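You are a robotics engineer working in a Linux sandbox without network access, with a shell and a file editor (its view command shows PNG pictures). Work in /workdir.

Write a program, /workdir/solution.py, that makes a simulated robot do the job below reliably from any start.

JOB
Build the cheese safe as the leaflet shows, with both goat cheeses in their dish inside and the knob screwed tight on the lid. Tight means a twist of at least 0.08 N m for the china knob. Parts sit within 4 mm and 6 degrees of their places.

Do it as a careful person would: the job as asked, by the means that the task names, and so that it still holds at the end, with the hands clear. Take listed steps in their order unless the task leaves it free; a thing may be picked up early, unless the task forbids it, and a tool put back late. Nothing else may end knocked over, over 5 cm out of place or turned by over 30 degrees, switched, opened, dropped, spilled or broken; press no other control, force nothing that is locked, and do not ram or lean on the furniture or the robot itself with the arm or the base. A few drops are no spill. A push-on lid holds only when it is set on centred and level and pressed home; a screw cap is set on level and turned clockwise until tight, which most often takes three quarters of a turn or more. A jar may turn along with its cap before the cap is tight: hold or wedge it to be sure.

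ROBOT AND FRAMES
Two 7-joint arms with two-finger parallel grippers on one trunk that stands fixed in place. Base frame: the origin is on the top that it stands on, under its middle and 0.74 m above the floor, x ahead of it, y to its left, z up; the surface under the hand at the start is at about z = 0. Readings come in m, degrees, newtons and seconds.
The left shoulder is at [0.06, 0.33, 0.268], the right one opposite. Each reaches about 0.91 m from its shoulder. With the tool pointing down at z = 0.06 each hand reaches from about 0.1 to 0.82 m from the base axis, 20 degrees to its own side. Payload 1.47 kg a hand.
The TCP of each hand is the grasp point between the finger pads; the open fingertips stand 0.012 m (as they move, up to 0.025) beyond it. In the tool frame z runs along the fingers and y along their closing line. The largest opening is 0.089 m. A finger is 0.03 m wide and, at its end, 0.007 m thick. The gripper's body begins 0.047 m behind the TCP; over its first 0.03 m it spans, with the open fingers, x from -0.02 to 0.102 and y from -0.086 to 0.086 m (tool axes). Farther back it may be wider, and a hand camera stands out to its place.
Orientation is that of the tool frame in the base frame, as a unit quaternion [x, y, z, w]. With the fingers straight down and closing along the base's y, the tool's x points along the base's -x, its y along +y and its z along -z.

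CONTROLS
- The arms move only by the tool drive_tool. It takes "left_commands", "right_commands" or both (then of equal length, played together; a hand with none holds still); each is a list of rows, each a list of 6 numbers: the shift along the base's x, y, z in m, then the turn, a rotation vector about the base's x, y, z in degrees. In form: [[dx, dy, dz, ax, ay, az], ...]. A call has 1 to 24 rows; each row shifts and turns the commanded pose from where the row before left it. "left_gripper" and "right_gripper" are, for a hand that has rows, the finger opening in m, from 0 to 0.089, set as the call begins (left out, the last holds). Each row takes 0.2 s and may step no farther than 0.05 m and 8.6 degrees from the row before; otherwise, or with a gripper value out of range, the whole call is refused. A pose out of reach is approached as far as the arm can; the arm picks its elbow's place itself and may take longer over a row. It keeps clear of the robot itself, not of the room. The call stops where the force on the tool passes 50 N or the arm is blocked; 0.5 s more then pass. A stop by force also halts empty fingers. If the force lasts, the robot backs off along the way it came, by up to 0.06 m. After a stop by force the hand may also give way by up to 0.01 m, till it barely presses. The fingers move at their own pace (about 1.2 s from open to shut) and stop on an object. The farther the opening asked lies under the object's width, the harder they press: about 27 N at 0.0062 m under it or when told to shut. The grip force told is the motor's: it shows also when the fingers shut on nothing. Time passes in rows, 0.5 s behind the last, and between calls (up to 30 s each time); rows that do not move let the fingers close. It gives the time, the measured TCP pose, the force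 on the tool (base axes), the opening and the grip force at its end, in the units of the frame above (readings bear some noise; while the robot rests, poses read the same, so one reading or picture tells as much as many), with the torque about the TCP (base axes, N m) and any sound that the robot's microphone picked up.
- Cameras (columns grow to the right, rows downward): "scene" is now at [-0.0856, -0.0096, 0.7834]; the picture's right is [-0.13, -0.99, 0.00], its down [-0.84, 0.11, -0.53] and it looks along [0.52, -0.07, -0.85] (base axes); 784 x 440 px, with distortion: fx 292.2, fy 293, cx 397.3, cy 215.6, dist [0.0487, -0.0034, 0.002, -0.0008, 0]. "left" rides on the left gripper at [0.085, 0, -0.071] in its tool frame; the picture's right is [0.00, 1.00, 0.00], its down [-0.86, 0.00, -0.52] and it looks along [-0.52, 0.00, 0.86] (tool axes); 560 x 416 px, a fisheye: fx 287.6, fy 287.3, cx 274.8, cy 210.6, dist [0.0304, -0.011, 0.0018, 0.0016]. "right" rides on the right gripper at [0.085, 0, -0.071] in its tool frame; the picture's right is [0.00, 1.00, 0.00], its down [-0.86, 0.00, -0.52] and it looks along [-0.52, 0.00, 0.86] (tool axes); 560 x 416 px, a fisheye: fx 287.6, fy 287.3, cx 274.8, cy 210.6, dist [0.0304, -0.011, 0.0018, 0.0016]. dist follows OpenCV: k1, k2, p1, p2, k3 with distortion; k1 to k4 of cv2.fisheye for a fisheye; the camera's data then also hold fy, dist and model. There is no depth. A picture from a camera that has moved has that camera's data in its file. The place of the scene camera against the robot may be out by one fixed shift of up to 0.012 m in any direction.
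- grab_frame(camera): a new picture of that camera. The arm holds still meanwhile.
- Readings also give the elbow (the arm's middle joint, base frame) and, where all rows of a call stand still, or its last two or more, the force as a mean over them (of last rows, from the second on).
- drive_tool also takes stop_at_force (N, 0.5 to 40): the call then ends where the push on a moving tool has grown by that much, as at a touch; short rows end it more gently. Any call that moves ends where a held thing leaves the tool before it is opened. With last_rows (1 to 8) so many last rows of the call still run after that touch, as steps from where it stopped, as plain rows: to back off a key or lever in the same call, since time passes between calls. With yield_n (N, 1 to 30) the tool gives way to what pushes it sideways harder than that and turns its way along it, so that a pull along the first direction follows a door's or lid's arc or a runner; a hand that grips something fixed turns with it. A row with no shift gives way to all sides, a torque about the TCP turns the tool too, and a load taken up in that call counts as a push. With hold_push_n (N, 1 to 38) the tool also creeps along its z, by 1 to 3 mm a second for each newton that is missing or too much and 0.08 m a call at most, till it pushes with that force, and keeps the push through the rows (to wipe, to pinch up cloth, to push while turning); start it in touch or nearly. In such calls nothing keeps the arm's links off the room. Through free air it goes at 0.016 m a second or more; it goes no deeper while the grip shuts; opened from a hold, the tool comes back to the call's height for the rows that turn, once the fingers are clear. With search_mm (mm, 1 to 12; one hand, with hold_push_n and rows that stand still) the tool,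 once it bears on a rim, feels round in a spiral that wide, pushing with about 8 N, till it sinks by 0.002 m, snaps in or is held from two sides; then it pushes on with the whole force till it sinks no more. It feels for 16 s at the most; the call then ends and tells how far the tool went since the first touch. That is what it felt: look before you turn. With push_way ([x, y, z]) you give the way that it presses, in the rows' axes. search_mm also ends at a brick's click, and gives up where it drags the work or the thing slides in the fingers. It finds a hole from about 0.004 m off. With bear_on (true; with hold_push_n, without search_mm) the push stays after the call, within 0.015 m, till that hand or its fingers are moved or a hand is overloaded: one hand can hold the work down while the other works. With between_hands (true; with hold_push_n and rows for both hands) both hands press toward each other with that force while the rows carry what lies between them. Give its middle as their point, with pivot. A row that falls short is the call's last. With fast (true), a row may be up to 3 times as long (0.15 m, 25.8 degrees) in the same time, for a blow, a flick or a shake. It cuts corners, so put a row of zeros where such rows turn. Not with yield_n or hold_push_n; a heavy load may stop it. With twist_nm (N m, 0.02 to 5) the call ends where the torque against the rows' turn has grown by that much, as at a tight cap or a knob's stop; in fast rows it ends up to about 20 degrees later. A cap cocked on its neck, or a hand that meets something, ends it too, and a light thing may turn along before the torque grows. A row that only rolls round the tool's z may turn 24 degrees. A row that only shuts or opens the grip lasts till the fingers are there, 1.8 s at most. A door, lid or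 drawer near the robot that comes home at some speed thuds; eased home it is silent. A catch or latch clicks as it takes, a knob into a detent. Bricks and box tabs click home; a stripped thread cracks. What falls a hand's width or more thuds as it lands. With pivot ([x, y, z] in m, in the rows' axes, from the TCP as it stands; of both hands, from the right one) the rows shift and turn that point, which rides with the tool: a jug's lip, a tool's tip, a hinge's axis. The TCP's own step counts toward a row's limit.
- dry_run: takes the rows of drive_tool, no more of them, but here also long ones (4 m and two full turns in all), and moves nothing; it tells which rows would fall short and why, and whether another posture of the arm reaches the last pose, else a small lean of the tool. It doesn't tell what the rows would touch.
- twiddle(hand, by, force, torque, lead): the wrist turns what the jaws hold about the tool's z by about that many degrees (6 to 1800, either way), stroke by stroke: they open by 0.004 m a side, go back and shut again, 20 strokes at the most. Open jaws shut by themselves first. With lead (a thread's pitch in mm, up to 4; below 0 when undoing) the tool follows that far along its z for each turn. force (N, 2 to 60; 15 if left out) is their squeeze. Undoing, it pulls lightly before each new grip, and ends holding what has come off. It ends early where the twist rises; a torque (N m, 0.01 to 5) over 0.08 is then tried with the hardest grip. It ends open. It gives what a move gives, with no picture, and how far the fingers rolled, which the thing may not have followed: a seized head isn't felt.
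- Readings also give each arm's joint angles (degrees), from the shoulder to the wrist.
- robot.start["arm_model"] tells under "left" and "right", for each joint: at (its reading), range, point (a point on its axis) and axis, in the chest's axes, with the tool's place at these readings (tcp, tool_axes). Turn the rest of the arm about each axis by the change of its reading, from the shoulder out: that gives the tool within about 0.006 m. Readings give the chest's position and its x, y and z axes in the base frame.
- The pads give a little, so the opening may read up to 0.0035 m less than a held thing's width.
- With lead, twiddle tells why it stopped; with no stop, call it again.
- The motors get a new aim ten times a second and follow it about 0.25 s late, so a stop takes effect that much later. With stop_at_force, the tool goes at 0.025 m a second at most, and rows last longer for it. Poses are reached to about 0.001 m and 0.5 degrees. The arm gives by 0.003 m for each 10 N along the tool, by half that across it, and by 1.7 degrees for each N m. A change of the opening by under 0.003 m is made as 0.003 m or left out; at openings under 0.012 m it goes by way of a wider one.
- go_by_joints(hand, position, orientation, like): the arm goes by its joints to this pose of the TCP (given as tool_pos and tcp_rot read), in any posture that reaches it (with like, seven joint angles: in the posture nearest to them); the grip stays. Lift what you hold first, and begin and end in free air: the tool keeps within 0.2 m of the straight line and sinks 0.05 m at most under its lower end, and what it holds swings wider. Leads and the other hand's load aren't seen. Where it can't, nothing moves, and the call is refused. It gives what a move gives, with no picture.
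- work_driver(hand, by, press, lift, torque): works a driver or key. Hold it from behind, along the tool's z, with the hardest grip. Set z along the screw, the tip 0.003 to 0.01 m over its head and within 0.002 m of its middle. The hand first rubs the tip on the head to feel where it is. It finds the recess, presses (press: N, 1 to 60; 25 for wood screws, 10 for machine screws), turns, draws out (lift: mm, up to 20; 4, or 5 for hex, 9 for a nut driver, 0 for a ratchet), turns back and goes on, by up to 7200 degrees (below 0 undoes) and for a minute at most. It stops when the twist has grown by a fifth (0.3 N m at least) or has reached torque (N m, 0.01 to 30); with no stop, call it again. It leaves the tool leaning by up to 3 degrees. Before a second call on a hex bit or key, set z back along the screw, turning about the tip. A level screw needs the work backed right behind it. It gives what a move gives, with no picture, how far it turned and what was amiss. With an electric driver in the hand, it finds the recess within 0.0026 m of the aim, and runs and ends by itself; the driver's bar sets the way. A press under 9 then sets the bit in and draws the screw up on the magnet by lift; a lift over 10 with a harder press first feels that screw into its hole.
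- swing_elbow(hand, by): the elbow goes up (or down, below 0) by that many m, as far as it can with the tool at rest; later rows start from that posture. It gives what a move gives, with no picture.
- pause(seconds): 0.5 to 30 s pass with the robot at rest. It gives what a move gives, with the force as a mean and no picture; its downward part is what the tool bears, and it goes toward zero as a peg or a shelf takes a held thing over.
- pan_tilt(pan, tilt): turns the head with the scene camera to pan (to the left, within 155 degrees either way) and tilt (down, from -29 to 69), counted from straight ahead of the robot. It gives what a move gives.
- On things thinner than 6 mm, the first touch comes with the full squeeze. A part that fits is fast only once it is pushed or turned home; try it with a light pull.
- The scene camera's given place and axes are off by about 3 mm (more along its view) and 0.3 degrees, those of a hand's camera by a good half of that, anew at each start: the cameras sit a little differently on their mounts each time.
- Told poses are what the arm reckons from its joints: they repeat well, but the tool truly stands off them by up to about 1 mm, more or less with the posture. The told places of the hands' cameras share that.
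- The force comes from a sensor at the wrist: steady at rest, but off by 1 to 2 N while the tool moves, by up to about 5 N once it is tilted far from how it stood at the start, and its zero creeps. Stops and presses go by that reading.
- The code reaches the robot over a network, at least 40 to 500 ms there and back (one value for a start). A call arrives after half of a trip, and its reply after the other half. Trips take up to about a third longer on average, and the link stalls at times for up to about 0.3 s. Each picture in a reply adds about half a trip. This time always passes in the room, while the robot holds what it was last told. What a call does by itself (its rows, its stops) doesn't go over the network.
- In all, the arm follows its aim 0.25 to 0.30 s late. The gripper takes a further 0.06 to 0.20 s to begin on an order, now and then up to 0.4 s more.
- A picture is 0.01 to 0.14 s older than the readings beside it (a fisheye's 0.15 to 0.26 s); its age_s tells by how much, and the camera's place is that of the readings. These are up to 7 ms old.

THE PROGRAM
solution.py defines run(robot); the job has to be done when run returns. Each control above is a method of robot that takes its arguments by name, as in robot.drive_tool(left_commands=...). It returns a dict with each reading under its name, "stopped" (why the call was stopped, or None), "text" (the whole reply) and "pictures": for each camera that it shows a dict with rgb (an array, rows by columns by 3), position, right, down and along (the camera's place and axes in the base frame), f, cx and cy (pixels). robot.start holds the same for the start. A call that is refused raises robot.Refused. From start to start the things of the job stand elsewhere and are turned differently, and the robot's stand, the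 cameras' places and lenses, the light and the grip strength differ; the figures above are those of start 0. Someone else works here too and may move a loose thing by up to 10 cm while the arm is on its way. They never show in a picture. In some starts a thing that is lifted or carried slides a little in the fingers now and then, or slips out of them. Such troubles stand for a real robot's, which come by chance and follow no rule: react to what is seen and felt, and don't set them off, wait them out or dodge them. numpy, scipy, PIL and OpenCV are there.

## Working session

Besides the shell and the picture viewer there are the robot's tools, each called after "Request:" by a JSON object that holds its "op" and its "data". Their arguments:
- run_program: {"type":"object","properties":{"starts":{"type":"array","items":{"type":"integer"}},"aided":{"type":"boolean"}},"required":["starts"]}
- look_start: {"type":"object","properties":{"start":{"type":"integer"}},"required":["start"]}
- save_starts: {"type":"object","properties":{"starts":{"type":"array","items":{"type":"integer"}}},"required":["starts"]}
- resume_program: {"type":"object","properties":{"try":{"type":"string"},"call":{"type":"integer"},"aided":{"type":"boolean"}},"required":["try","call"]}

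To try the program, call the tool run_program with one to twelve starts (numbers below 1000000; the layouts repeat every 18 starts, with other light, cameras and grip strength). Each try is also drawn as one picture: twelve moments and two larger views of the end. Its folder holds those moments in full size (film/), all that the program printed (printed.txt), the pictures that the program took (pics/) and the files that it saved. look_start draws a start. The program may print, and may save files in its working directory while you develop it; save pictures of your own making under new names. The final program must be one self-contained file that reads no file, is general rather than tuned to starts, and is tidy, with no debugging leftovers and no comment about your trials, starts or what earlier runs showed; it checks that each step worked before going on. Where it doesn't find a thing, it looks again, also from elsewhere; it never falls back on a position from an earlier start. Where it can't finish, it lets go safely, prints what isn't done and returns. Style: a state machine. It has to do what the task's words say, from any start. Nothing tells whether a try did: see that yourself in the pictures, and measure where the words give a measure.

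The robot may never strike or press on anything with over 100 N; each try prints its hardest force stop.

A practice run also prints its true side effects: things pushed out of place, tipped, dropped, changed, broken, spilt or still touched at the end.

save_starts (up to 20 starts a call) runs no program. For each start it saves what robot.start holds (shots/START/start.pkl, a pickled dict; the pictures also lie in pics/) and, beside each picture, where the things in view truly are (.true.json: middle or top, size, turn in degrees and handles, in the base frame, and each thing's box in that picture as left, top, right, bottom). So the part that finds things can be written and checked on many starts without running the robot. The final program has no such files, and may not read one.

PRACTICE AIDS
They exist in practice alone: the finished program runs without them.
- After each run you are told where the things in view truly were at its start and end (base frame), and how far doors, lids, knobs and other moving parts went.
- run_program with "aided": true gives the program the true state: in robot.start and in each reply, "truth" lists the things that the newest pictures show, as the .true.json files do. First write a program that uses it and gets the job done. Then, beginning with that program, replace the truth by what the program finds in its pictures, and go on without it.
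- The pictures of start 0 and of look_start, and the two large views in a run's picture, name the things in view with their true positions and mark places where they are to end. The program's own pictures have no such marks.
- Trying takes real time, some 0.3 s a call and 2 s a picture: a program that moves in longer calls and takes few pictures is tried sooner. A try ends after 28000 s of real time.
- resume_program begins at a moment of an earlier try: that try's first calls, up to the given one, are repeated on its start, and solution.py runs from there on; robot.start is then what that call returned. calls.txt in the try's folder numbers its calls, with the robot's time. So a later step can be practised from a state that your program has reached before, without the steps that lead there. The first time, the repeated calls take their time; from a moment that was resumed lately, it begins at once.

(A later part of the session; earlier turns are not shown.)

View /workdir/tmp/a.png

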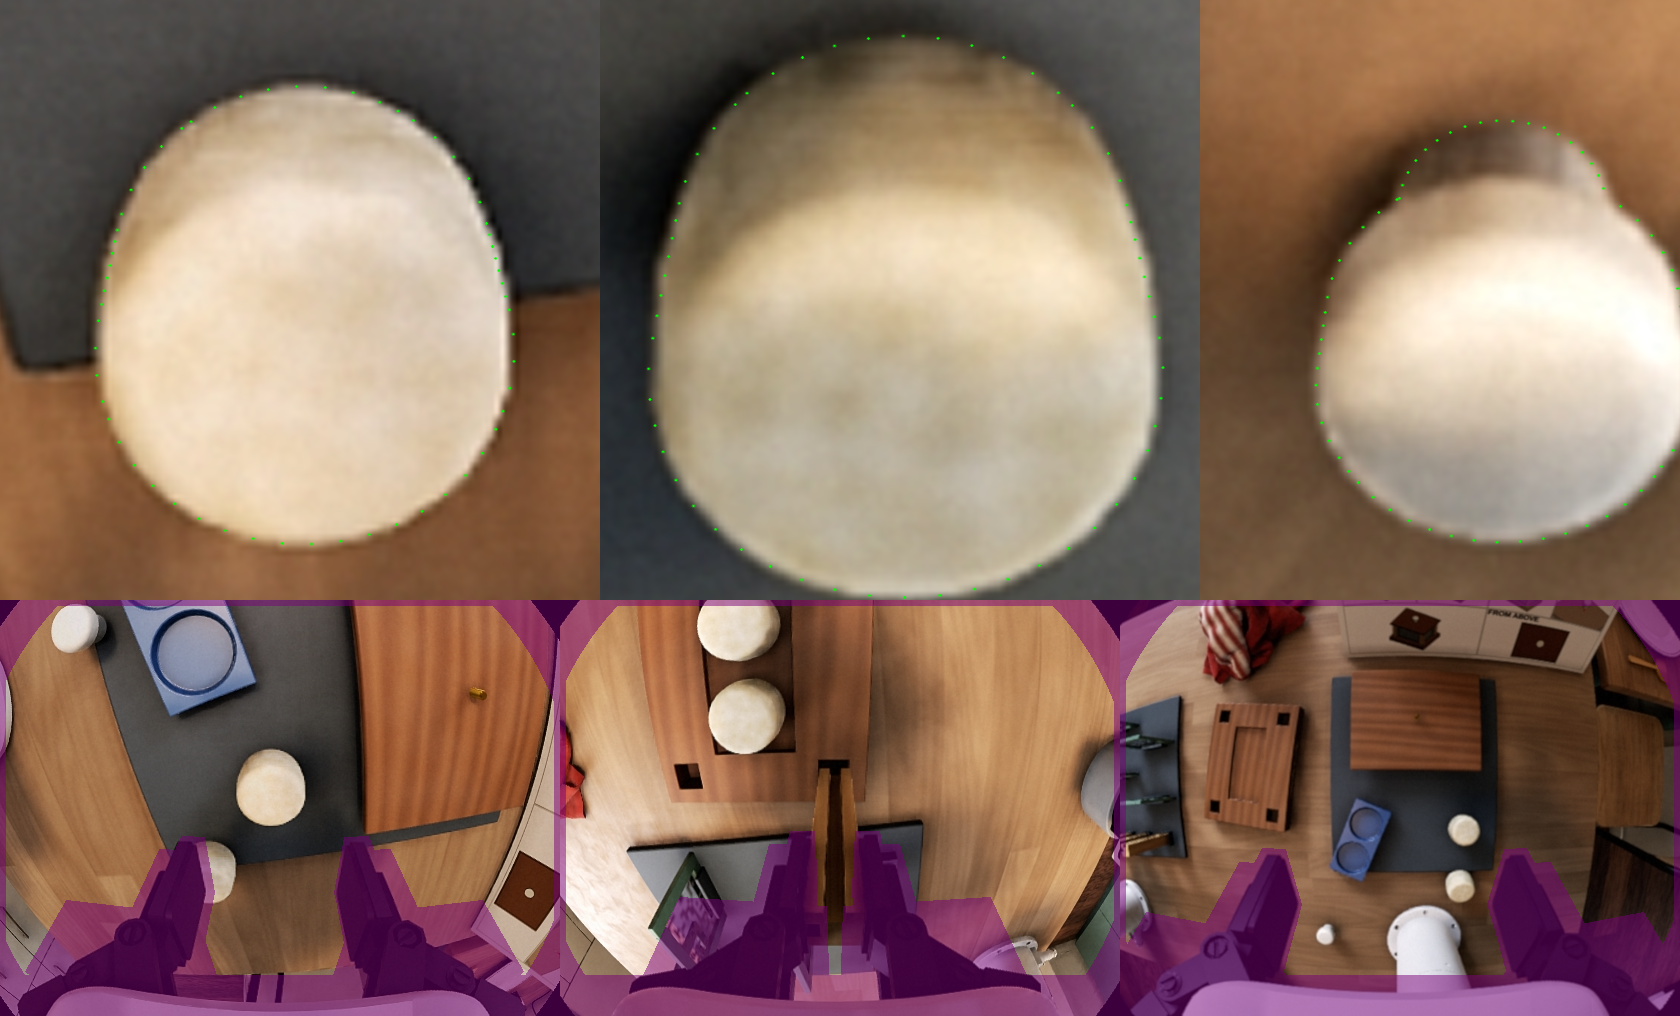

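```bash
cd /workdir && ls dev dev/src tmp && cat dev/build.sh
```

```text
dev:
build.sh
kin.py
lib0.py
mont.py
off.py
src
vis.py

dev/src:
a_geom.py
b_shapes.py
c_vision.py

tmp:
a.png
b.png
c.png
core1.py
d.png
e1.py
e2.py
e3.py
e4.py
e5.py
exp.py
m0.png
m1.png
m2.png
motion.py
t.py
#!/bin/bash
# build.sh [extra files] : concatenates dev/src/*.py (+ extras) into solution.py
cd /workdir; cat dev/src/*.py "$@" > solution.py; python -m py_compile solution.py && wc -l solution.py
```

```bash
cd /workdir && cat dev/src/a_geom.py dev/src/b_shapes.py
```

```text
"""Builds the cheese safe: dish, cheeses, posts, long panels, short panels, lid and knob.

The hand cameras find each part by its edges. A state machine takes the parts to their places in
the leaflet's order and checks each move by sight and by touch before it goes on.
"""
import copy
from dataclasses import dataclass
from itertools import product

import cv2
import numpy as np
from scipy.spatial.transform import Rotation

MM = 1e-3
UP = np.array([0.0, 0.0, 1.0])


class Trouble(Exception):
    """Something did not go as it should."""


# ---------------------------------------------------------------- poses (4 x 4 matrices) and boxes

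def unit(v):
    return v / (np.linalg.norm(v, axis=-1, keepdims=True) + 1e-12)


def frame(position=(0, 0, 0), rotation=np.eye(3)):
    pose = np.eye(4)
    pose[:3, :3], pose[:3, 3] = rotation, position
    return pose


def shift(x=0.0, y=0.0, z=0.0):
    return frame((x, y, z))


def turn(x=0.0, y=0.0, z=0.0):
    """A turn by a rotation vector in degrees."""
    return frame(rotation=cv2.Rodrigues(np.radians([x, y, z]))[0])


def nudge(step):
    """A small move, given in mm and degrees."""
    return shift(*np.multiply(step[:3], MM)) @ turn(*step[3:])


def inverse(pose):
    return frame(-pose[:3, :3].T @ pose[:3, 3], pose[:3, :3].T)


def apply(pose, points):
    return points @ pose[:3, :3].T + pose[:3, 3]


def difference(start, end):
    """Shift (m) and rotation vector (degrees) that lead from one pose to another, in base axes."""
    rotation = Rotation.from_matrix(end[:3, :3] @ start[:3, :3].T)
    return np.r_[end[:3, 3] - start[:3, 3], rotation.as_rotvec(degrees=True)]


def moved(pose, step):
    return frame(pose[:3, 3] + step[:3], turn(*step[3:])[:3, :3] @ pose[:3, :3])


def apart(first, second):
    """Distance (m) and angle (degrees) between two poses."""
    step = difference(first, second)
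    return np.linalg.norm(step[:3]), np.linalg.norm(step[3:])


def heading(pose):
    return np.degrees(np.arctan2(pose[1, 0], pose[0, 0]))


def tilt(pose):
    return np.degrees(np.arccos(np.clip(pose[2, 2], -1, 1)))


def box(middle, size):
    """A box as its pose and half sizes, from its middle and size in mm."""
    return shift(*np.multiply(middle, MM)), np.multiply(size, MM / 2)


def placed(pose, boxes, margin=0.0):
    return [(pose @ own, half + margin) for own, half in boxes]


def corners(boxes):
    signs = np.array(list(product((-1, 1), repeat=3)))
    return np.vstack([apply(pose, signs * half) for pose, half in boxes])


def gap(first, second):
    """The least distance between two sets of boxes along separating axes; 0 or less if they meet."""
    if not first or not second:
        return np.inf
    (a, half_a), (b, half_b) = (map(np.array, zip(*boxes)) for boxes in (first, second))
    i, j = np.indices((len(a), len(b))).reshape(2, -1)
    axes_a, axes_b = a[i, :3, :3].transpose(0, 2, 1), b[j, :3, :3].transpose(0, 2, 1)
    across = unit(np.cross(axes_a[:, :, None], axes_b[:, None]).reshape(-1, 9, 3))
    axes = np.concatenate([axes_a, axes_b, across], 1)
    spans = (np.abs(axes @ (b[j, :3, 3:] - a[i, :3, 3:]))
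             - np.abs(axes @ a[i, :3, :3]) @ half_a[i, :, None]
             - np.abs(axes @ b[j, :3, :3]) @ half_b[j, :, None])
    return spans.max(1).min()


def hidden(eye, points, boxes):
    """Which points lie behind one of the boxes, as seen from the eye."""
    behind = np.zeros(len(points), bool)
    for pose, half in boxes:
        start = (eye - pose[:3, 3]) @ pose[:3, :3]
        rays = (points - eye) @ pose[:3, :3] + 1e-12
        low, high = (-half - start) / rays, (half - start) / rays
        enter, leave = np.minimum(low, high).max(1), np.maximum(low, high).min(1)
        behind |= (enter < leave) & (enter < 1) & (leave > 0)
    return behind


# ---------------------------------------------------------------- shapes (measures in mm)

def rectangle(length, width, x=0, y=0):
    return np.array([(-1, -1), (1, -1), (1, 1), (-1, 1)]) * (length / 2, width / 2) + (x, y)


def circle(radius, x=0, count=48):
    angles = np.linspace(0, 2 * np.pi, count, endpoint=False)
    return np.c_[x + radius * np.cos(angles), radius * np.sin(angles)]


def loop(outline, z):
    points = np.c_[outline, np.full(len(outline), z)]
    return list(zip(points, np.roll(points, -1, 0)))


def uprights(outline, low, high):
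    return [(np.r_[point, low], np.r_[point, high]) for point in outline]


def prism(outline, low, high):
    return loop(outline, low) + loop(outline, high) + uprights(outline, low, high)


class Angular:
    """A thing that shows fixed edges."""

    def __init__(self, edges, boxes, spacing):
        points, tangents = [], []
        for start, end in edges:
            count = max(1, int(np.linalg.norm(end - start) / spacing) - 1)
            points += list(np.linspace(start, end, count + 2)[1:-1] * MM)
            tangents += [unit(end - start)] * count
        self.points, self.tangents, self.boxes = np.array(points), np.array(tangents), boxes

    def outline(self, pose, picture):
        """Points on the edges that face the camera, with their directions, in the thing's frame."""
        own = placed(pose, self.boxes, -0.05 * MM)
        seen = ~hidden(picture.eye, apply(pose, self.points), own)
        return self.points[seen], self.tangents[seen]


class Round:
    """A turned thing, made of convex pieces that are given as (radius, height) pairs."""

    def __init__(self, pieces, boxes):
        self.pieces = [np.vstack([np.c_[circle(radius), np.full(48, z)] for radius, z in piece]) * MM
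                       for piece in pieces]
        self.boxes = boxes

    def outline(self, pose, picture):
        """Points on the silhouette, with their directions, in the thing's frame."""
        flat = [picture.project(apply(pose, piece)).astype(np.float32) for piece in self.pieces]
        hulls = [cv2.convexHull(pixels, returnPoints=False)[:, 0] for pixels in flat]
        points, tangents = [], []
        for k, (piece, hull) in enumerate(zip(self.pieces, hulls)):
            ring = piece[np.r_[hull, hull[0]]]
            length = np.r_[0, np.cumsum(np.linalg.norm(np.diff(ring, axis=0), axis=1))]
            even = np.linspace(0, length[-1], 60, endpoint=False)
            ring = np.stack([np.interp(even, length, values) for values in ring.T], 1)
            others = [flat[n][hulls[n]] for n in range(len(flat)) if n != k]
            free = [all(cv2.pointPolygonTest(other, tuple(pixel), False) < 0 for other in others)
                    for pixel in picture.project(apply(pose, ring))]
            points.append(ring[free])
            tangents.append(unit(np.roll(ring, -1, 0) - np.roll(ring, 1, 0))[free])
        return np.vstack(points), np.vstack(tangents)


def base_shape():
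    edges = loop(rectangle(196, 156), 26) + loop(rectangle(119, 59), 26)
    for x, y in MORTISES:
        edges += loop(rectangle(21, 21, x, y), 26)
    return Angular(edges, [box((0, 0, 13), (196, 156, 26))], 3)


def dish_shape():
    edges = prism(rectangle(116, 56), 0, 16) + loop(circle(25, -28), 16) + loop(circle(25, 28), 16)
    return Angular(edges, [box((0, 0, 8), (116, 56, 16))], 3)


def post_shape():
    """A square post with grooves along its +x and +y faces."""
    section = np.array([(-10, -10), (10, -10), (10, -3.5), (5, -3.5), (5, 3.5), (10, 3.5),
                        (10, 10), (3.5, 10), (3.5, 5), (-3.5, 5), (-3.5, 10), (-10, 10)])
    ends = Angular(loop(section, 0) + loop(section, 115), [box((0, 0, 57.5), (20, 20, 115))], 1.5)
    sides = Angular(uprights(section[np.abs(section).max(1) == 10], 0, 115), [], 6)
    ends.points = np.vstack([ends.points, sides.points])
    ends.tangents = np.vstack([ends.tangents, sides.tangents])
    return ends


def panel_shape(length):
    return Angular(prism(rectangle(length, 6), 0, 95), [box((0, 0, 47.5), (length, 6, 95))], 3)


def lid_shape():
    """The lid, from the underside of its plug up; the stud stands on top."""
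    boxes = [box((0, 0, 12), (188, 148, 8)), box((0, 0, 4), (142, 102, 8)), box((0, 0, 22), (6, 6, 12))]
    return Angular(loop(rectangle(188, 148), 16), boxes, 3)


def fingertip(opening):
    """How far the fingertips stand beyond the TCP at this opening, in m."""
    return np.sqrt(0.055 ** 2 - (opening / 2 - 0.009) ** 2) - 0.030


def finger_boxes(opening):
    tip, inner = fingertip(opening) / MM, opening / 2 / MM
    return [box((0, side * (inner + out), tip - back), size) for side in (-1, 1)
            for out, back, size in ((3.5, 5, (30, 7, 10)), (7, 27, (30, 14, 36)), (16, 55, (36, 44, 26)))]


def hand_boxes(opening):
    """Fingers, palm, camera, the gripper's body and the wrist, in the tool frame."""
    return finger_boxes(opening) + [
        box((0, 0, -62), (44, 172, 30)), box((62, 0, -85), (84, 50, 76)),
        box((0, 0, -125), (84, 130, 100)), box((0, 0, -235), (150, 150, 120))]


MORTISES = [(-75, -55), (75, -55), (75, 55), (-75, 55)]
DOWN = turn(y=180)
STANDING, OVERTURNED = np.eye(4), turn(x=180)
LYING = turn(x=90)
```

```bash
cd /workdir && cat dev/src/c_vision.py dev/off.py
```

```text
# ---------------------------------------------------------------- seeing

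class Picture:
    """A hand camera's fisheye picture, with the tool's pose and the camera's mount on it."""

    def __init__(self, data, tool, mount, opening):
        self.rgb = np.asarray(data["rgb"], np.float32)
        self.logarithm = np.log(cv2.GaussianBlur(self.rgb, (0, 0), 0.7) + 25)
        self.focal, self.middle = np.array([data["f"], data["fy"]]), np.array([data["cx"], data["cy"]])
        self.lens = [*data["dist"][::-1], 1]
        self.tool = tool
        self.set_pose(tool @ mount)
        rows, columns = np.indices(self.rgb.shape[:2])
        inside = np.hypot(columns - self.middle[0], rows - self.middle[1]) < 1.04 * self.focal[0]
        inside &= (rows - self.middle[1]) < 0.57 * self.focal[1]
        self.clear = np.zeros(rows.shape, np.uint8)
        self.clear[6:-6, 6:-6] = inside[6:-6, 6:-6]
        for finger in placed(tool, finger_boxes(opening), 1.5 * MM):
            shadow = cv2.convexHull(self.project(corners([finger])).astype(np.int32))
            cv2.fillConvexPoly(self.clear, shadow, 0)

    def set_pose(self, pose):
        self.pose, self.eye = pose, pose[:3, 3]

    def from_pose(self, pose):
        other = copy.copy(self)
        other.set_pose(pose)
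        return other

    def project(self, points):
        local = (points - self.eye) @ self.pose[:3, :3]
        radius = np.hypot(local[..., 0], local[..., 1]) + 1e-12
        angle = np.minimum(np.arctan2(radius, local[..., 2]), 1.5)
        bent = angle * np.polyval(self.lens, angle * angle)
        return local[..., :2] * (bent / radius)[..., None] * self.focal + self.middle

    def shows(self, pixels):
        return sample(self.clear, pixels, cv2.INTER_NEAREST) > 0

    def edges(self, shape, pose, blinds):
        """The shape's visible edge points and directions, in its own frame."""
        points, tangents = shape.outline(pose, self)
        if not len(points):
            return points, tangents
        world = apply(pose, points)
        seen = self.shows(self.project(world)[None])[0] & ~hidden(self.eye, world, blinds)
        return points[seen], tangents[seen]

    def across(self, pose, points, tangents):
        """Where edge points fall in the picture, and the direction across the edge there."""
        pixels = self.project(apply(pose, points))
        along = unit(self.project(apply(pose, points + tangents * MM)) - pixels)
        return pixels, along[:, ::-1] * (1, -1)


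def sample(image, pixels, interpolation=cv2.INTER_LINEAR):
    return cv2.remap(image, pixels.astype(np.float32), None, interpolation)


def saturated(contrast):
    return contrast ** 2 / (contrast ** 2 + 0.12 ** 2)


def support(shape, pose, pictures, blinds=()):
    """How well the pictures show the shape's edges at this pose (0 to 1), and on how many points."""
    scores = []
    for picture in pictures:
        points, tangents = picture.edges(shape, pose, blinds)
        if len(points):
            pixels, normals = picture.across(pose, points, tangents)
            steps = np.array([normals, normals[:, ::-1] * (1, -1)])
            change = (sample(picture.logarithm, pixels + steps) - sample(picture.logarithm, pixels - steps))
            across, along = np.linalg.norm(change, axis=2)
            scores += list(saturated(np.maximum(across - along, 0)))
    return (np.mean(scores) if scores else 0.0), len(scores)


def trace(picture, shape, pose, blinds, reach):
    """Seeks each edge point within some pixels across its edge: points, pixels, normals, weights."""
    points, tangents = picture.edges(shape, pose, blinds)
    if not len(points):
        return points, np.zeros((0, 2)), np.zeros((0, 2)), np.zeros(0)
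    pixels, normals = picture.across(pose, points, tangents)
    steps = np.arange(-reach - 1, reach + 1.1, 0.5)
    lines = pixels[:, None] + steps[:, None] * normals[:, None]
    along = (normals[:, ::-1] * (1, -1))[:, None]
    profile = sum(sample(picture.rgb, lines + k * along, cv2.INTER_CUBIC) for k in (-1, 0, 1)) / 3
    slope = np.linalg.norm(profile[:, 2:] - profile[:, :-2], axis=2)
    before, middle, after, steps = slope[:, :-2], slope[:, 1:-1], slope[:, 2:], steps[2:-2]
    merit = ((middle >= before) & (middle >= after)) * np.sqrt(middle) * np.exp(-0.5 * (steps / reach) ** 2)
    best = np.arange(len(points)), merit.argmax(1)
    bend = before[best] - 2 * middle[best] + after[best] - 1e-6
    offsets = steps[best[1]] + 0.25 * np.clip((before[best] - after[best]) / bend, -1, 1)
    weights = (merit[best] > 0) * np.clip(middle[best] / 20, 0, 1) ** 2
    return points, pixels + offsets[:, None] * normals, normals, weights


def fit(shape, pose, pictures, doubt, blinds=(), reaches=(5, 3, 2, 1.5), mount_doubt=()):
    """Moves a pose till the shape's edges lie on those in the pictures.

    The doubts (mm and degrees, in the thing's own axes) say how far off the pose may be. With
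    mount_doubt the camera's mount is adjusted along with it. Returns the pose and that adjustment.
    """
    doubt = np.r_[doubt, mount_doubt] + 1e-4
    change = np.zeros(len(doubt))

    def state(change):
        views = [p.from_pose(p.pose @ nudge(change[6:])) for p in pictures] if mount_doubt else pictures
        return pose @ nudge(change[:6]), views

    def misses(change, traces):
        now, views = state(change)
        return np.concatenate([((view.project(apply(now, points)) - pixels) * normals).sum(1)
                               for view, (points, pixels, normals, _) in zip(views, traces)])

    for reach in reaches:
        now, views = state(change)
        traces = [trace(view, shape, now, blinds, reach) for view in views]
        strength = np.concatenate([found[3] for found in traces])
        miss = misses(change, traces)
        slopes = np.stack([misses(change + step, traces) - miss
                           for step in 0.01 * np.eye(len(doubt))], 1) / 0.01
        step = np.zeros(len(doubt))
        for power in (0.5, 1, 1):
            weights = strength / (1 + ((miss + slopes @ step) / (0.25 * reach)) ** 2) ** power
            normal = slopes.T @ (slopes * weights[:, None]) + np.diag(doubt ** -2)
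            step = -np.linalg.solve(normal, slopes.T @ (weights * miss) + change / doubt ** 2)
        change += step
    return pose @ nudge(change[:6]), change[6:]


class Overview:
    """The edges of several pictures, laid over each other on level planes."""

    CELL, DIRECTIONS = 2 * MM, 12
    XS, YS = np.arange(-0.04, 0.70, CELL), np.arange(-0.66, 0.62, CELL)

    def __init__(self, pictures):
        self.pictures, self.planes = pictures, {}

    def plane(self, height):
        """One map of edge strength for each direction across an edge."""
        level = round(height / 0.004)
        if level not in self.planes:
            grid = np.stack(np.broadcast_arrays(self.XS[:, None], self.YS, level * 0.004), -1)
            angles = np.linspace(0, np.pi, self.DIRECTIONS, endpoint=False)
            total, views = np.zeros((self.DIRECTIONS, *grid.shape[:2]), np.float32), 0.1
            for picture in self.pictures:
                pixels = picture.project(grid)
                flat = sample(picture.logarithm, pixels)
                dx, dy = cv2.Sobel(flat, -1, 0, 1, scale=0.25), cv2.Sobel(flat, -1, 1, 0, scale=0.25)
                xx, xy, yy = (np.einsum("ijk,ijk->ij", a, b) for a, b in ((dx, dx), (dx, dy), (dy, dy)))
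                weight = np.float32(picture.shows(pixels) * unit(picture.eye - grid)[..., 2] ** 4)
                weight *= weight > 0.15
                strength = saturated(np.sqrt(xx + yy))
                for k, angle in enumerate(np.float32(2 * angles)):
                    match = ((xx - yy) * np.cos(angle) + 2 * xy * np.sin(angle)) / (xx + yy + 1e-9)
                    total[k] += weight * cv2.dilate(strength * np.maximum(match, 0) ** 3, np.ones((3, 3)))
                views = views + weight
            self.planes[level] = total / views
        return self.planes[level]

    def guesses(self, shape, rest, period, count):
        """The likeliest poses of a thing that rests like this, turned about the vertical."""
        above = self.pictures[0].from_pose(shift(z=0.5) @ DOWN)
        points, tangents = shape.outline(rest, above)
        points, tangents = apply(rest, points), tangents @ rest[:3, :3].T
        top = np.flatnonzero(points[:, 2] > points[:, 2].max() - 4 * MM)
        top = top[np.linspace(0, len(top) - 1, min(len(top), 48)).astype(int)]
        points, tangents = points[top], tangents[top]
        size = np.hypot(points[:, 0], points[:, 1]).max() / self.CELL
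        border, maps = int(size) + 2, self.plane(points[:, 2].mean())
        rows, columns = maps.shape[1:]
        maps = np.pad(maps, ((0, 0), (border, border), (border, border)))
        best, best_yaw = np.zeros((rows, columns), np.float32), np.zeros((rows, columns))
        for yaw in np.linspace(0, period, int(np.radians(period) * size / 2) + 1, endpoint=False):
            cells = np.round(apply(turn(z=yaw), points)[:, :2] / self.CELL).astype(int) + border
            angles = np.arctan2(tangents[:, 1], tangents[:, 0]) + np.radians(yaw + 90)
            score = np.zeros((rows, columns), np.float32)
            for (i, j), k in zip(cells, np.round(angles / np.pi * self.DIRECTIONS).astype(int)):
                score += maps[k % self.DIRECTIONS, i:i + rows, j:j + columns]
            np.copyto(best_yaw, yaw, where=score > best)
            np.maximum(best, score, out=best)
        poses = []
        for _ in range(count):
            i, j = np.unravel_index(best.argmax(), best.shape)
            poses.append((best[i, j] / len(points), shift(self.XS[i], self.YS[j]) @ turn(z=best_yaw[i, j]) @ rest))
            cv2.circle(best, (int(j), int(i)), 8, 0, -1)
        return poses


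# offline helpers: exec'd after the src modules
import glob, json, time, os, sys, pickle
for f in sorted(glob.glob('/workdir/dev/src/*.py')): exec(compile(open(f).read(), f, 'exec'))
np.set_printoptions(suppress=True, linewidth=200, precision=2)
MOUNT0 = frame((0.085, 0, -0.0702), Rotation.from_matrix(np.array([[0, 1, 0], [-.856, 0, -.517], [-.517, 0, .856]]).T).as_matrix())
def loadpic(path, opening=0.0888, mount=None):
    d = json.load(open(path[:-4] + '.json')); d['rgb'] = cv2.imread(path)[:, :, ::-1]
    pose = frame(d['position'], Rotation.from_matrix(np.array([d['right'], d['down'], d['along']]).T).as_matrix())
    return Picture(d, pose @ inverse(MOUNT0), MOUNT0 if mount is None else mount, opening)
def surveys():
    for d in sorted(glob.glob('/workdir/runs/010_*') + glob.glob('/workdir/runs/015_*')):
        n = int(d.split('start')[1]); files = [f for f in sorted(glob.glob(d + '/pics/*.png')) if 'scene' not in f and '/000_' not in f]
        yield n, files
def truth(n):
    out = {}
    for f in glob.glob('/workdir/shots/%d/pics/*.true.json' % (n % 18)):
        for t in json.load(open(f))['things']:
            if 'centre' in t: out[(t['name'], tuple(t['centre']))] = t
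    return list(out.values())
def overlay(pic, items, k=2, blinds=(), mask=True):
    im = np.clip(pic.rgb[:, :, ::-1], 0, 255).astype(np.uint8)
    if mask: im = np.where(pic.clear[..., None] > 0, im, im // 2 + np.uint8([60, 0, 60]))
    im = cv2.resize(im, None, fx=k, fy=k, interpolation=cv2.INTER_CUBIC)
    for shape, pose in items:
        p, t = pic.edges(shape, pose, blinds)
        for q in pic.project(apply(pose, p)): cv2.circle(im, tuple(np.round(((q + .5) * k - .5) * 16).astype(int)), 12, (0, 255, 0), -1, cv2.LINE_AA, 4)
    return im
```

```bash
cd /workdir && cat tmp/motion.py && echo ------- && cat tmp/core1.py | head -220
```

```text
def box(centre, size, pose=np.eye(4)):
    return pose @ shift(*(np.array(centre) * MM)), np.array(size) * MM / 2

def route(shoulder, start, end, height):
    """Up, round the shoulder at this height, and down."""
    def polar(pose):
        x, y = pose[:2, 3] - shoulder
        bearing = np.degrees(np.arctan2(y, x))
        lean = Rotation.align_vectors([pose[:3, 2]], [-UP])[0]
        yaw = heading(frame(rotation=lean.inv().as_matrix() @ pose[:3, :3]) @ DOWN)
        return np.r_[np.hypot(x, y), bearing, (yaw - bearing) % 360, turn(z=-yaw)[:3, :3] @ lean.as_rotvec(degrees=True)]
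    a, b = polar(start), polar(end)
    n = int(np.ceil(max(abs(b[1] - a[1]) / 20, abs(b[1] + b[2] - a[1] - a[2]) / 70, 1)))
    poses = []
    for radius, bearing, yaw, *lean in np.linspace(a, b, n + 1):
        poses.append(shift(*shoulder, height) @ turn(z=bearing) @ shift(radius) @ turn(z=yaw) @ turn(*lean) @ DOWN)
    return poses + [end]

def follow(A, poses, step=0.03, rest=0, **kw):
    rows, T = [], A.aim
    for P in poses:
        d = difference(T, P); n = int(np.ceil(max(np.linalg.norm(d[:3]) / step, np.linalg.norm(d[3:]) / 8.4, 1e-3)))
        rows += [d / n] * n; T = P
    return A.drive(rows + [np.zeros(6)] * rest, **kw)

def travel(A, end, height, **kw):
    sh = np.array([0.06, 0.33 if A.side == 'left' else -0.33])
    r = follow(A, route(sh, A.aim, end, height), **kw)
    e = difference(A.pose, end)
    if np.linalg.norm(e[:3]) > 0.003 or np.linalg.norm(e[3:]) > 2: print('SHORT', e, A.joints)
    return r

def settle(A, T):
    A.line(moved(A.aim, difference(A.pose, T)), rest=4)

def down(A, n, lim=5, step=0.002):
    f0 = A.force[2]; z0 = A.pose[2, 3]; log = []
    for i in range(n):
        A.drive([[0, 0, -step, 0, 0, 0]] + [[0] * 6] * 2)
        log.append('%.1f:%.1f' % ((A.pose[2, 3] - z0) * 1000, A.force[2] - f0))
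        if A.force[2] - f0 > lim: break
    print('   down', ' '.join(log)); A.show('down end'); d = z0 - A.pose[2, 3]; A.line(shift(z=0.0005) @ A.pose); return d

def circle(x, y, r, n=24):
    a = np.arange(n) * 2 * np.pi / n
    return np.c_[x + r * np.cos(a), y + r * np.sin(a)]
DISH = Shape(loop(rectangle(0, 0, 116, 56), 16) + loop(circle(-28, 0, 25), 16) + loop(circle(28, 0, 25), 16), [((0, 0, 8), (116, 56, 16))], 2.0)
-------

def tip_reach(opening):
    return 0.055 * np.sqrt(1 - ((opening / 2 - 0.009) / 0.055) ** 2) - 0.030

def finger_boxes(opening):
    tip, half = tip_reach(opening), opening / 2
    boxes = []
    for s in (-1, 1):
        boxes.append(((0, s * (half + 0.0045), tip - 0.02), (0.0155, 0.0045, 0.02)))
        boxes.append(((0, s * (half + 0.014), tip - 0.05), (0.018, 0.014, 0.022)))
    return boxes

class Picture:
    def __init__(self, data):
        self.rgb = np.asarray(data['rgb'], np.float32)
        self.pose = frame(data['position'], Rotation.from_matrix(np.array([data['right'], data['down'], data['along']]).T).as_matrix())
        self.eye = self.pose[:3, 3]
        self.focal = np.array([data['f'], data['fy']]); self.middle = np.array([data['cx'], data['cy']])
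        self.dist = np.array(data['dist']); self.blinds = []
    def project(self, points):
        p = (points - self.eye) @ self.pose[:3, :3]
        r = np.hypot(p[..., 0], p[..., 1]) + 1e-12
        t = np.arctan2(r, p[..., 2])
        t = t * np.polyval([*self.dist[::-1], 1], t * t)
        return p[..., :2] * (t / r)[..., None] * self.focal + self.middle
    def sample(self, pixels):
        pixels = pixels.astype(np.float32)
        return cv2.remap(self.rgb, pixels[..., 0], pixels[..., 1], cv2.INTER_CUBIC)

def hidden(eye, points, blinds):
    out = np.zeros(len(points), bool)
    for pose, half in blinds:
        a = (eye - pose[:3, 3]) @ pose[:3, :3]
        d = (points - eye) @ pose[:3, :3]; d = np.where(np.abs(d) < 1e-9, 1e-9, d)
        t0, t1 = (-half - a) / d, (half - a) / d
        near, far = np.minimum(t0, t1).max(1), np.maximum(t0, t1).min(1)
        out |= (near < far) & (near < 1) & (far > 0)
    return out

def loop(corners, z):
    c = np.c_[corners, np.full(len(corners), z)]
    return list(zip(c, np.roll(c, -1, 0)))
def rectangle(x, y, lx, ly):
    return np.array([(-1, -1), (1, -1), (1, 1), (-1, 1)]) * (lx / 2, ly / 2) + (x, y)
def prism(corners, low, high):
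    return loop(corners, low) + loop(corners, high) + [(np.r_[c, low], np.r_[c, high]) for c in corners]

class Shape:
    def __init__(self, edges, boxes, spacing=2.0):
        pts, tan = [], []
        for a, b in edges:
            n = max(1, int(np.linalg.norm(b - a) / spacing) - 1)
            pts.append(a + (b - a) * (np.arange(n)[:, None] + 1) / (n + 1)); tan.append(np.tile(unit(b - a), (n, 1)))
        self.points, self.tangents = np.vstack(pts) * MM, np.vstack(tan)
        self.boxes = [(np.array(c) * MM, np.array(s) * MM / 2) for c, s in boxes]
    def blinds(self, pose, margin):
        return [(pose @ shift(*c), h + margin) for c, h in self.boxes]
    def outline(self, pose, pic):
        seen = ~hidden(pic.eye, apply(pose, self.points), self.blinds(pose, -0.05 * MM))
        return self.points[seen], self.tangents[seen]

MORT = [(75 * sx, 55 * sy) for sx, sy in ((-1, -1), (1, -1), (1, 1), (-1, 1))]
BASE = Shape(loop(rectangle(0, 0, 196, 156), 0) + loop(rectangle(0, 0, 119, 59), 0) + sum((loop(rectangle(x, y, 21, 21), 0) for x, y in MORT), []), [((0, 0, -13), (196, 156, 26))], 2.5)
SECTION = np.array([(-10, -10), (10, -10), (10, -3.5), (5, -3.5), (5, 3.5), (10, 3.5), (10, 10), (3.5, 10), (3.5, 5), (-3.5, 5), (-3.5, 10), (-10, 10)], float)
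POST = Shape(loop(SECTION, 115) + loop(rectangle(0, 0, 20, 20), 0) + [(np.r_[c, 0], np.r_[c, 115]) for c in rectangle(0, 0, 20, 20)], [((0, 0, 57.5), (20, 20, 115))], 1.5)
def panel(length):
    return Shape(prism(rectangle(0, 0, length, 6), 0, 95), [((0, 0, 47.5), (length, 6, 95))], 2.0)
LONG, SHORT = panel(138), panel(98)
LID = Shape(loop(rectangle(0, 0, 188, 148), 0), [((0, 0, -5), (188, 148, 10))], 3)

def measure(shape, pose, pic, reach, blinds):
    pts, tan = shape.outline(pose, pic)
    w = apply(pose, pts); px = pic.project(w)
    ok = ~hidden(pic.eye, w, blinds + pic.blinds) & (px[:, 0] > 8) & (px[:, 0] < 552) & (px[:, 1] > 8) & (px[:, 1] < 378)
    pts, tan, w, px = pts[ok], tan[ok], w[ok], px[ok]
    if not len(pts): return pts, px, px, np.zeros(0), np.zeros(0)
    t = pic.project(w + tan @ pose[:3, :3].T * MM) - px; t = unit(t); n = t[:, ::-1] * (1, -1)
    s = np.arange(-reach - 1, reach + 1.01, 0.5)
    prof = sum(pic.sample(px[:, None] + s[None, :, None] * n[:, None] + k * t[:, None]) for k in (-1, 0, 1)) / 3
    g = np.linalg.norm(prof[:, 2:] - prof[:, :-2], axis=2); s = s[1:-1]
    peak = (g[:, 1:-1] >= g[:, :-2]) & (g[:, 1:-1] >= g[:, 2:])
    i = np.argmax(peak * np.sqrt(g[:, 1:-1]) * np.exp(-0.5 * (s[1:-1] / reach) ** 2), 1) + 1
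    r = np.arange(len(i)); a, b, c = g[r, i - 1], g[r, i], g[r, i + 1]
    off = s[i] + 0.25 * np.clip((a - c) / (a - 2 * b + c - 1e-6), -1, 1)
    return pts, px + off[:, None] * n, n, np.where(peak.any(1), b, 0), off

def fit(shape, pose, pics, sigma, reaches=(6, 4, 2.5, 1.5, 1.5), blinds=(), tag=None):
    prior = pose; x = np.zeros(6); sigma = np.array(sigma, float) + 1e-4
    def at(x): return prior @ shift(*(x[:3] * MM)) @ turn(*x[3:])
    for reach in reaches:
        found = [measure(shape, at(x), pic, reach, list(blinds)) for pic in pics]
        strength = np.concatenate([f[3] for f in found]); base = np.clip(strength / 25, 0, 1) ** 2
        def resid(x):
            T = at(x); return np.concatenate([((pic.project(apply(T, f[0])) - f[1]) * f[2]).sum(1) for pic, f in zip(pics, found)])
        for k in range(3):
            r = resid(x); J = np.stack([(resid(x + 0.01 * e) - r) / 0.01 for e in np.eye(6)], 1)
            w = base / (1 + (r / (0.25 * reach)) ** 2) ** (1 if k else 0.5)
            H = J.T @ (J * w[:, None]) + np.diag(sigma ** -2)
            x = x - np.linalg.solve(H, J.T @ (w * r) + x / sigma ** 2)
    r = resid(x); q = np.mean((np.abs(r) < 0.8) & (strength > 10)) if len(r) else 0
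    if tag:
        print(tag, 'x', x.round(2), 'sd', np.sqrt(np.diag(np.linalg.inv(H))).round(2), 'q %.2f n %d' % (q, len(r)))
        for pic, f in zip(pics, found): pic.marks = getattr(pic, 'marks', []) + [(pic.project(apply(at(x), f[0])), f[1])]
    return at(x), q

def draw(pic, name, k=3):
    im = cv2.resize(pic.rgb[:, :, ::-1].astype(np.uint8), None, fx=k, fy=k, interpolation=cv2.INTER_CUBIC)
    for model, seen in getattr(pic, 'marks', []):
        for pts, col in ((seen, (0, 0, 255)), (model, (0, 255, 0))):
            for p in pts: cv2.circle(im, tuple(np.round(((p + 0.5) * k - 0.5) * 16).astype(int)), 12, col, -1, cv2.LINE_AA, 4)
    cv2.imwrite(name, cv2.rotate(im, cv2.ROTATE_180))

class Arm:
    def __init__(self, robot, side):
        self.robot, self.side = robot, side; self.read(robot.start); self.aim = self.pose
        self.mount = inverse(self.pose) @ Picture(robot.start['pictures'][side]).pose
    def read(self, r):
        s = self.side; self.reply = r
        self.pose = frame(r[s + '_tool_pos'], Rotation.from_quat(r[s + '_tcp_rot']).as_matrix())
        self.force = np.array(r.get(s + '_mean force', r[s + '_force'])); self.moment = np.array(r[s + '_moment'])
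        self.width, self.squeeze, self.joints = r[s + '_grip_width'], r[s + '_grasp_force'], np.array(r[s + '_joint angles'])
        if r['stopped']: self.aim = self.pose
    def drive(self, rows, grip=None, **kw):
        for i in range(0, len(rows), 24):
            a = {self.side + '_commands': [[float(v) for v in r] for r in rows[i:i + 24]]}
            if grip is not None: a[self.side + '_gripper'] = grip
            for r in rows[i:i + 24]: self.aim = moved(self.aim, r)
            self.read(self.robot.drive_tool(**a, **kw))
            if self.reply['stopped']: print('  stopped:', self.reply['stopped']); return self.reply['stopped']
    def line(self, T, step=0.03, ang=8.0, rest=0, **kw):
        d = difference(self.aim, T); n = int(np.ceil(max(np.linalg.norm(d[:3]) / step, np.linalg.norm(d[3:]) / ang, 1)))
        return self.drive([d / n] * n + [np.zeros(6)] * rest, **kw)
    def grip(self, w): self.drive([np.zeros(6)] * 2, grip=w)
    def jump(self, T, like=None):
        kw = {} if like is None else {'like': [float(v) for v in like]}
        self.read(self.robot.go_by_joints(hand=self.side, position=[float(v) for v in T[:3, 3]], orientation=[float(v) for v in Rotation.from_matrix(T[:3, :3]).as_quat()], **kw)); self.aim = T
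    def look(self):
        pic = Picture(self.robot.grab_frame(camera=self.side)['pictures'][self.side])
        self.pose = pic.pose @ inverse(self.mount)
        pic.blinds = [(self.pose @ shift(*c), np.array(h) + 0.002) for c, h in finger_boxes(self.width)]
        return pic
    def show(self, tag):
        print(tag, 'p', (self.pose[:3, 3] * 1000).round(1), 'F', self.force, 'M', self.moment, 'w', self.width, self.squeeze, 't', self.reply['time'], [(k, v) for k, v in self.reply.items() if 'sound' in k or 'hear' in k or 'micro' in k])
```

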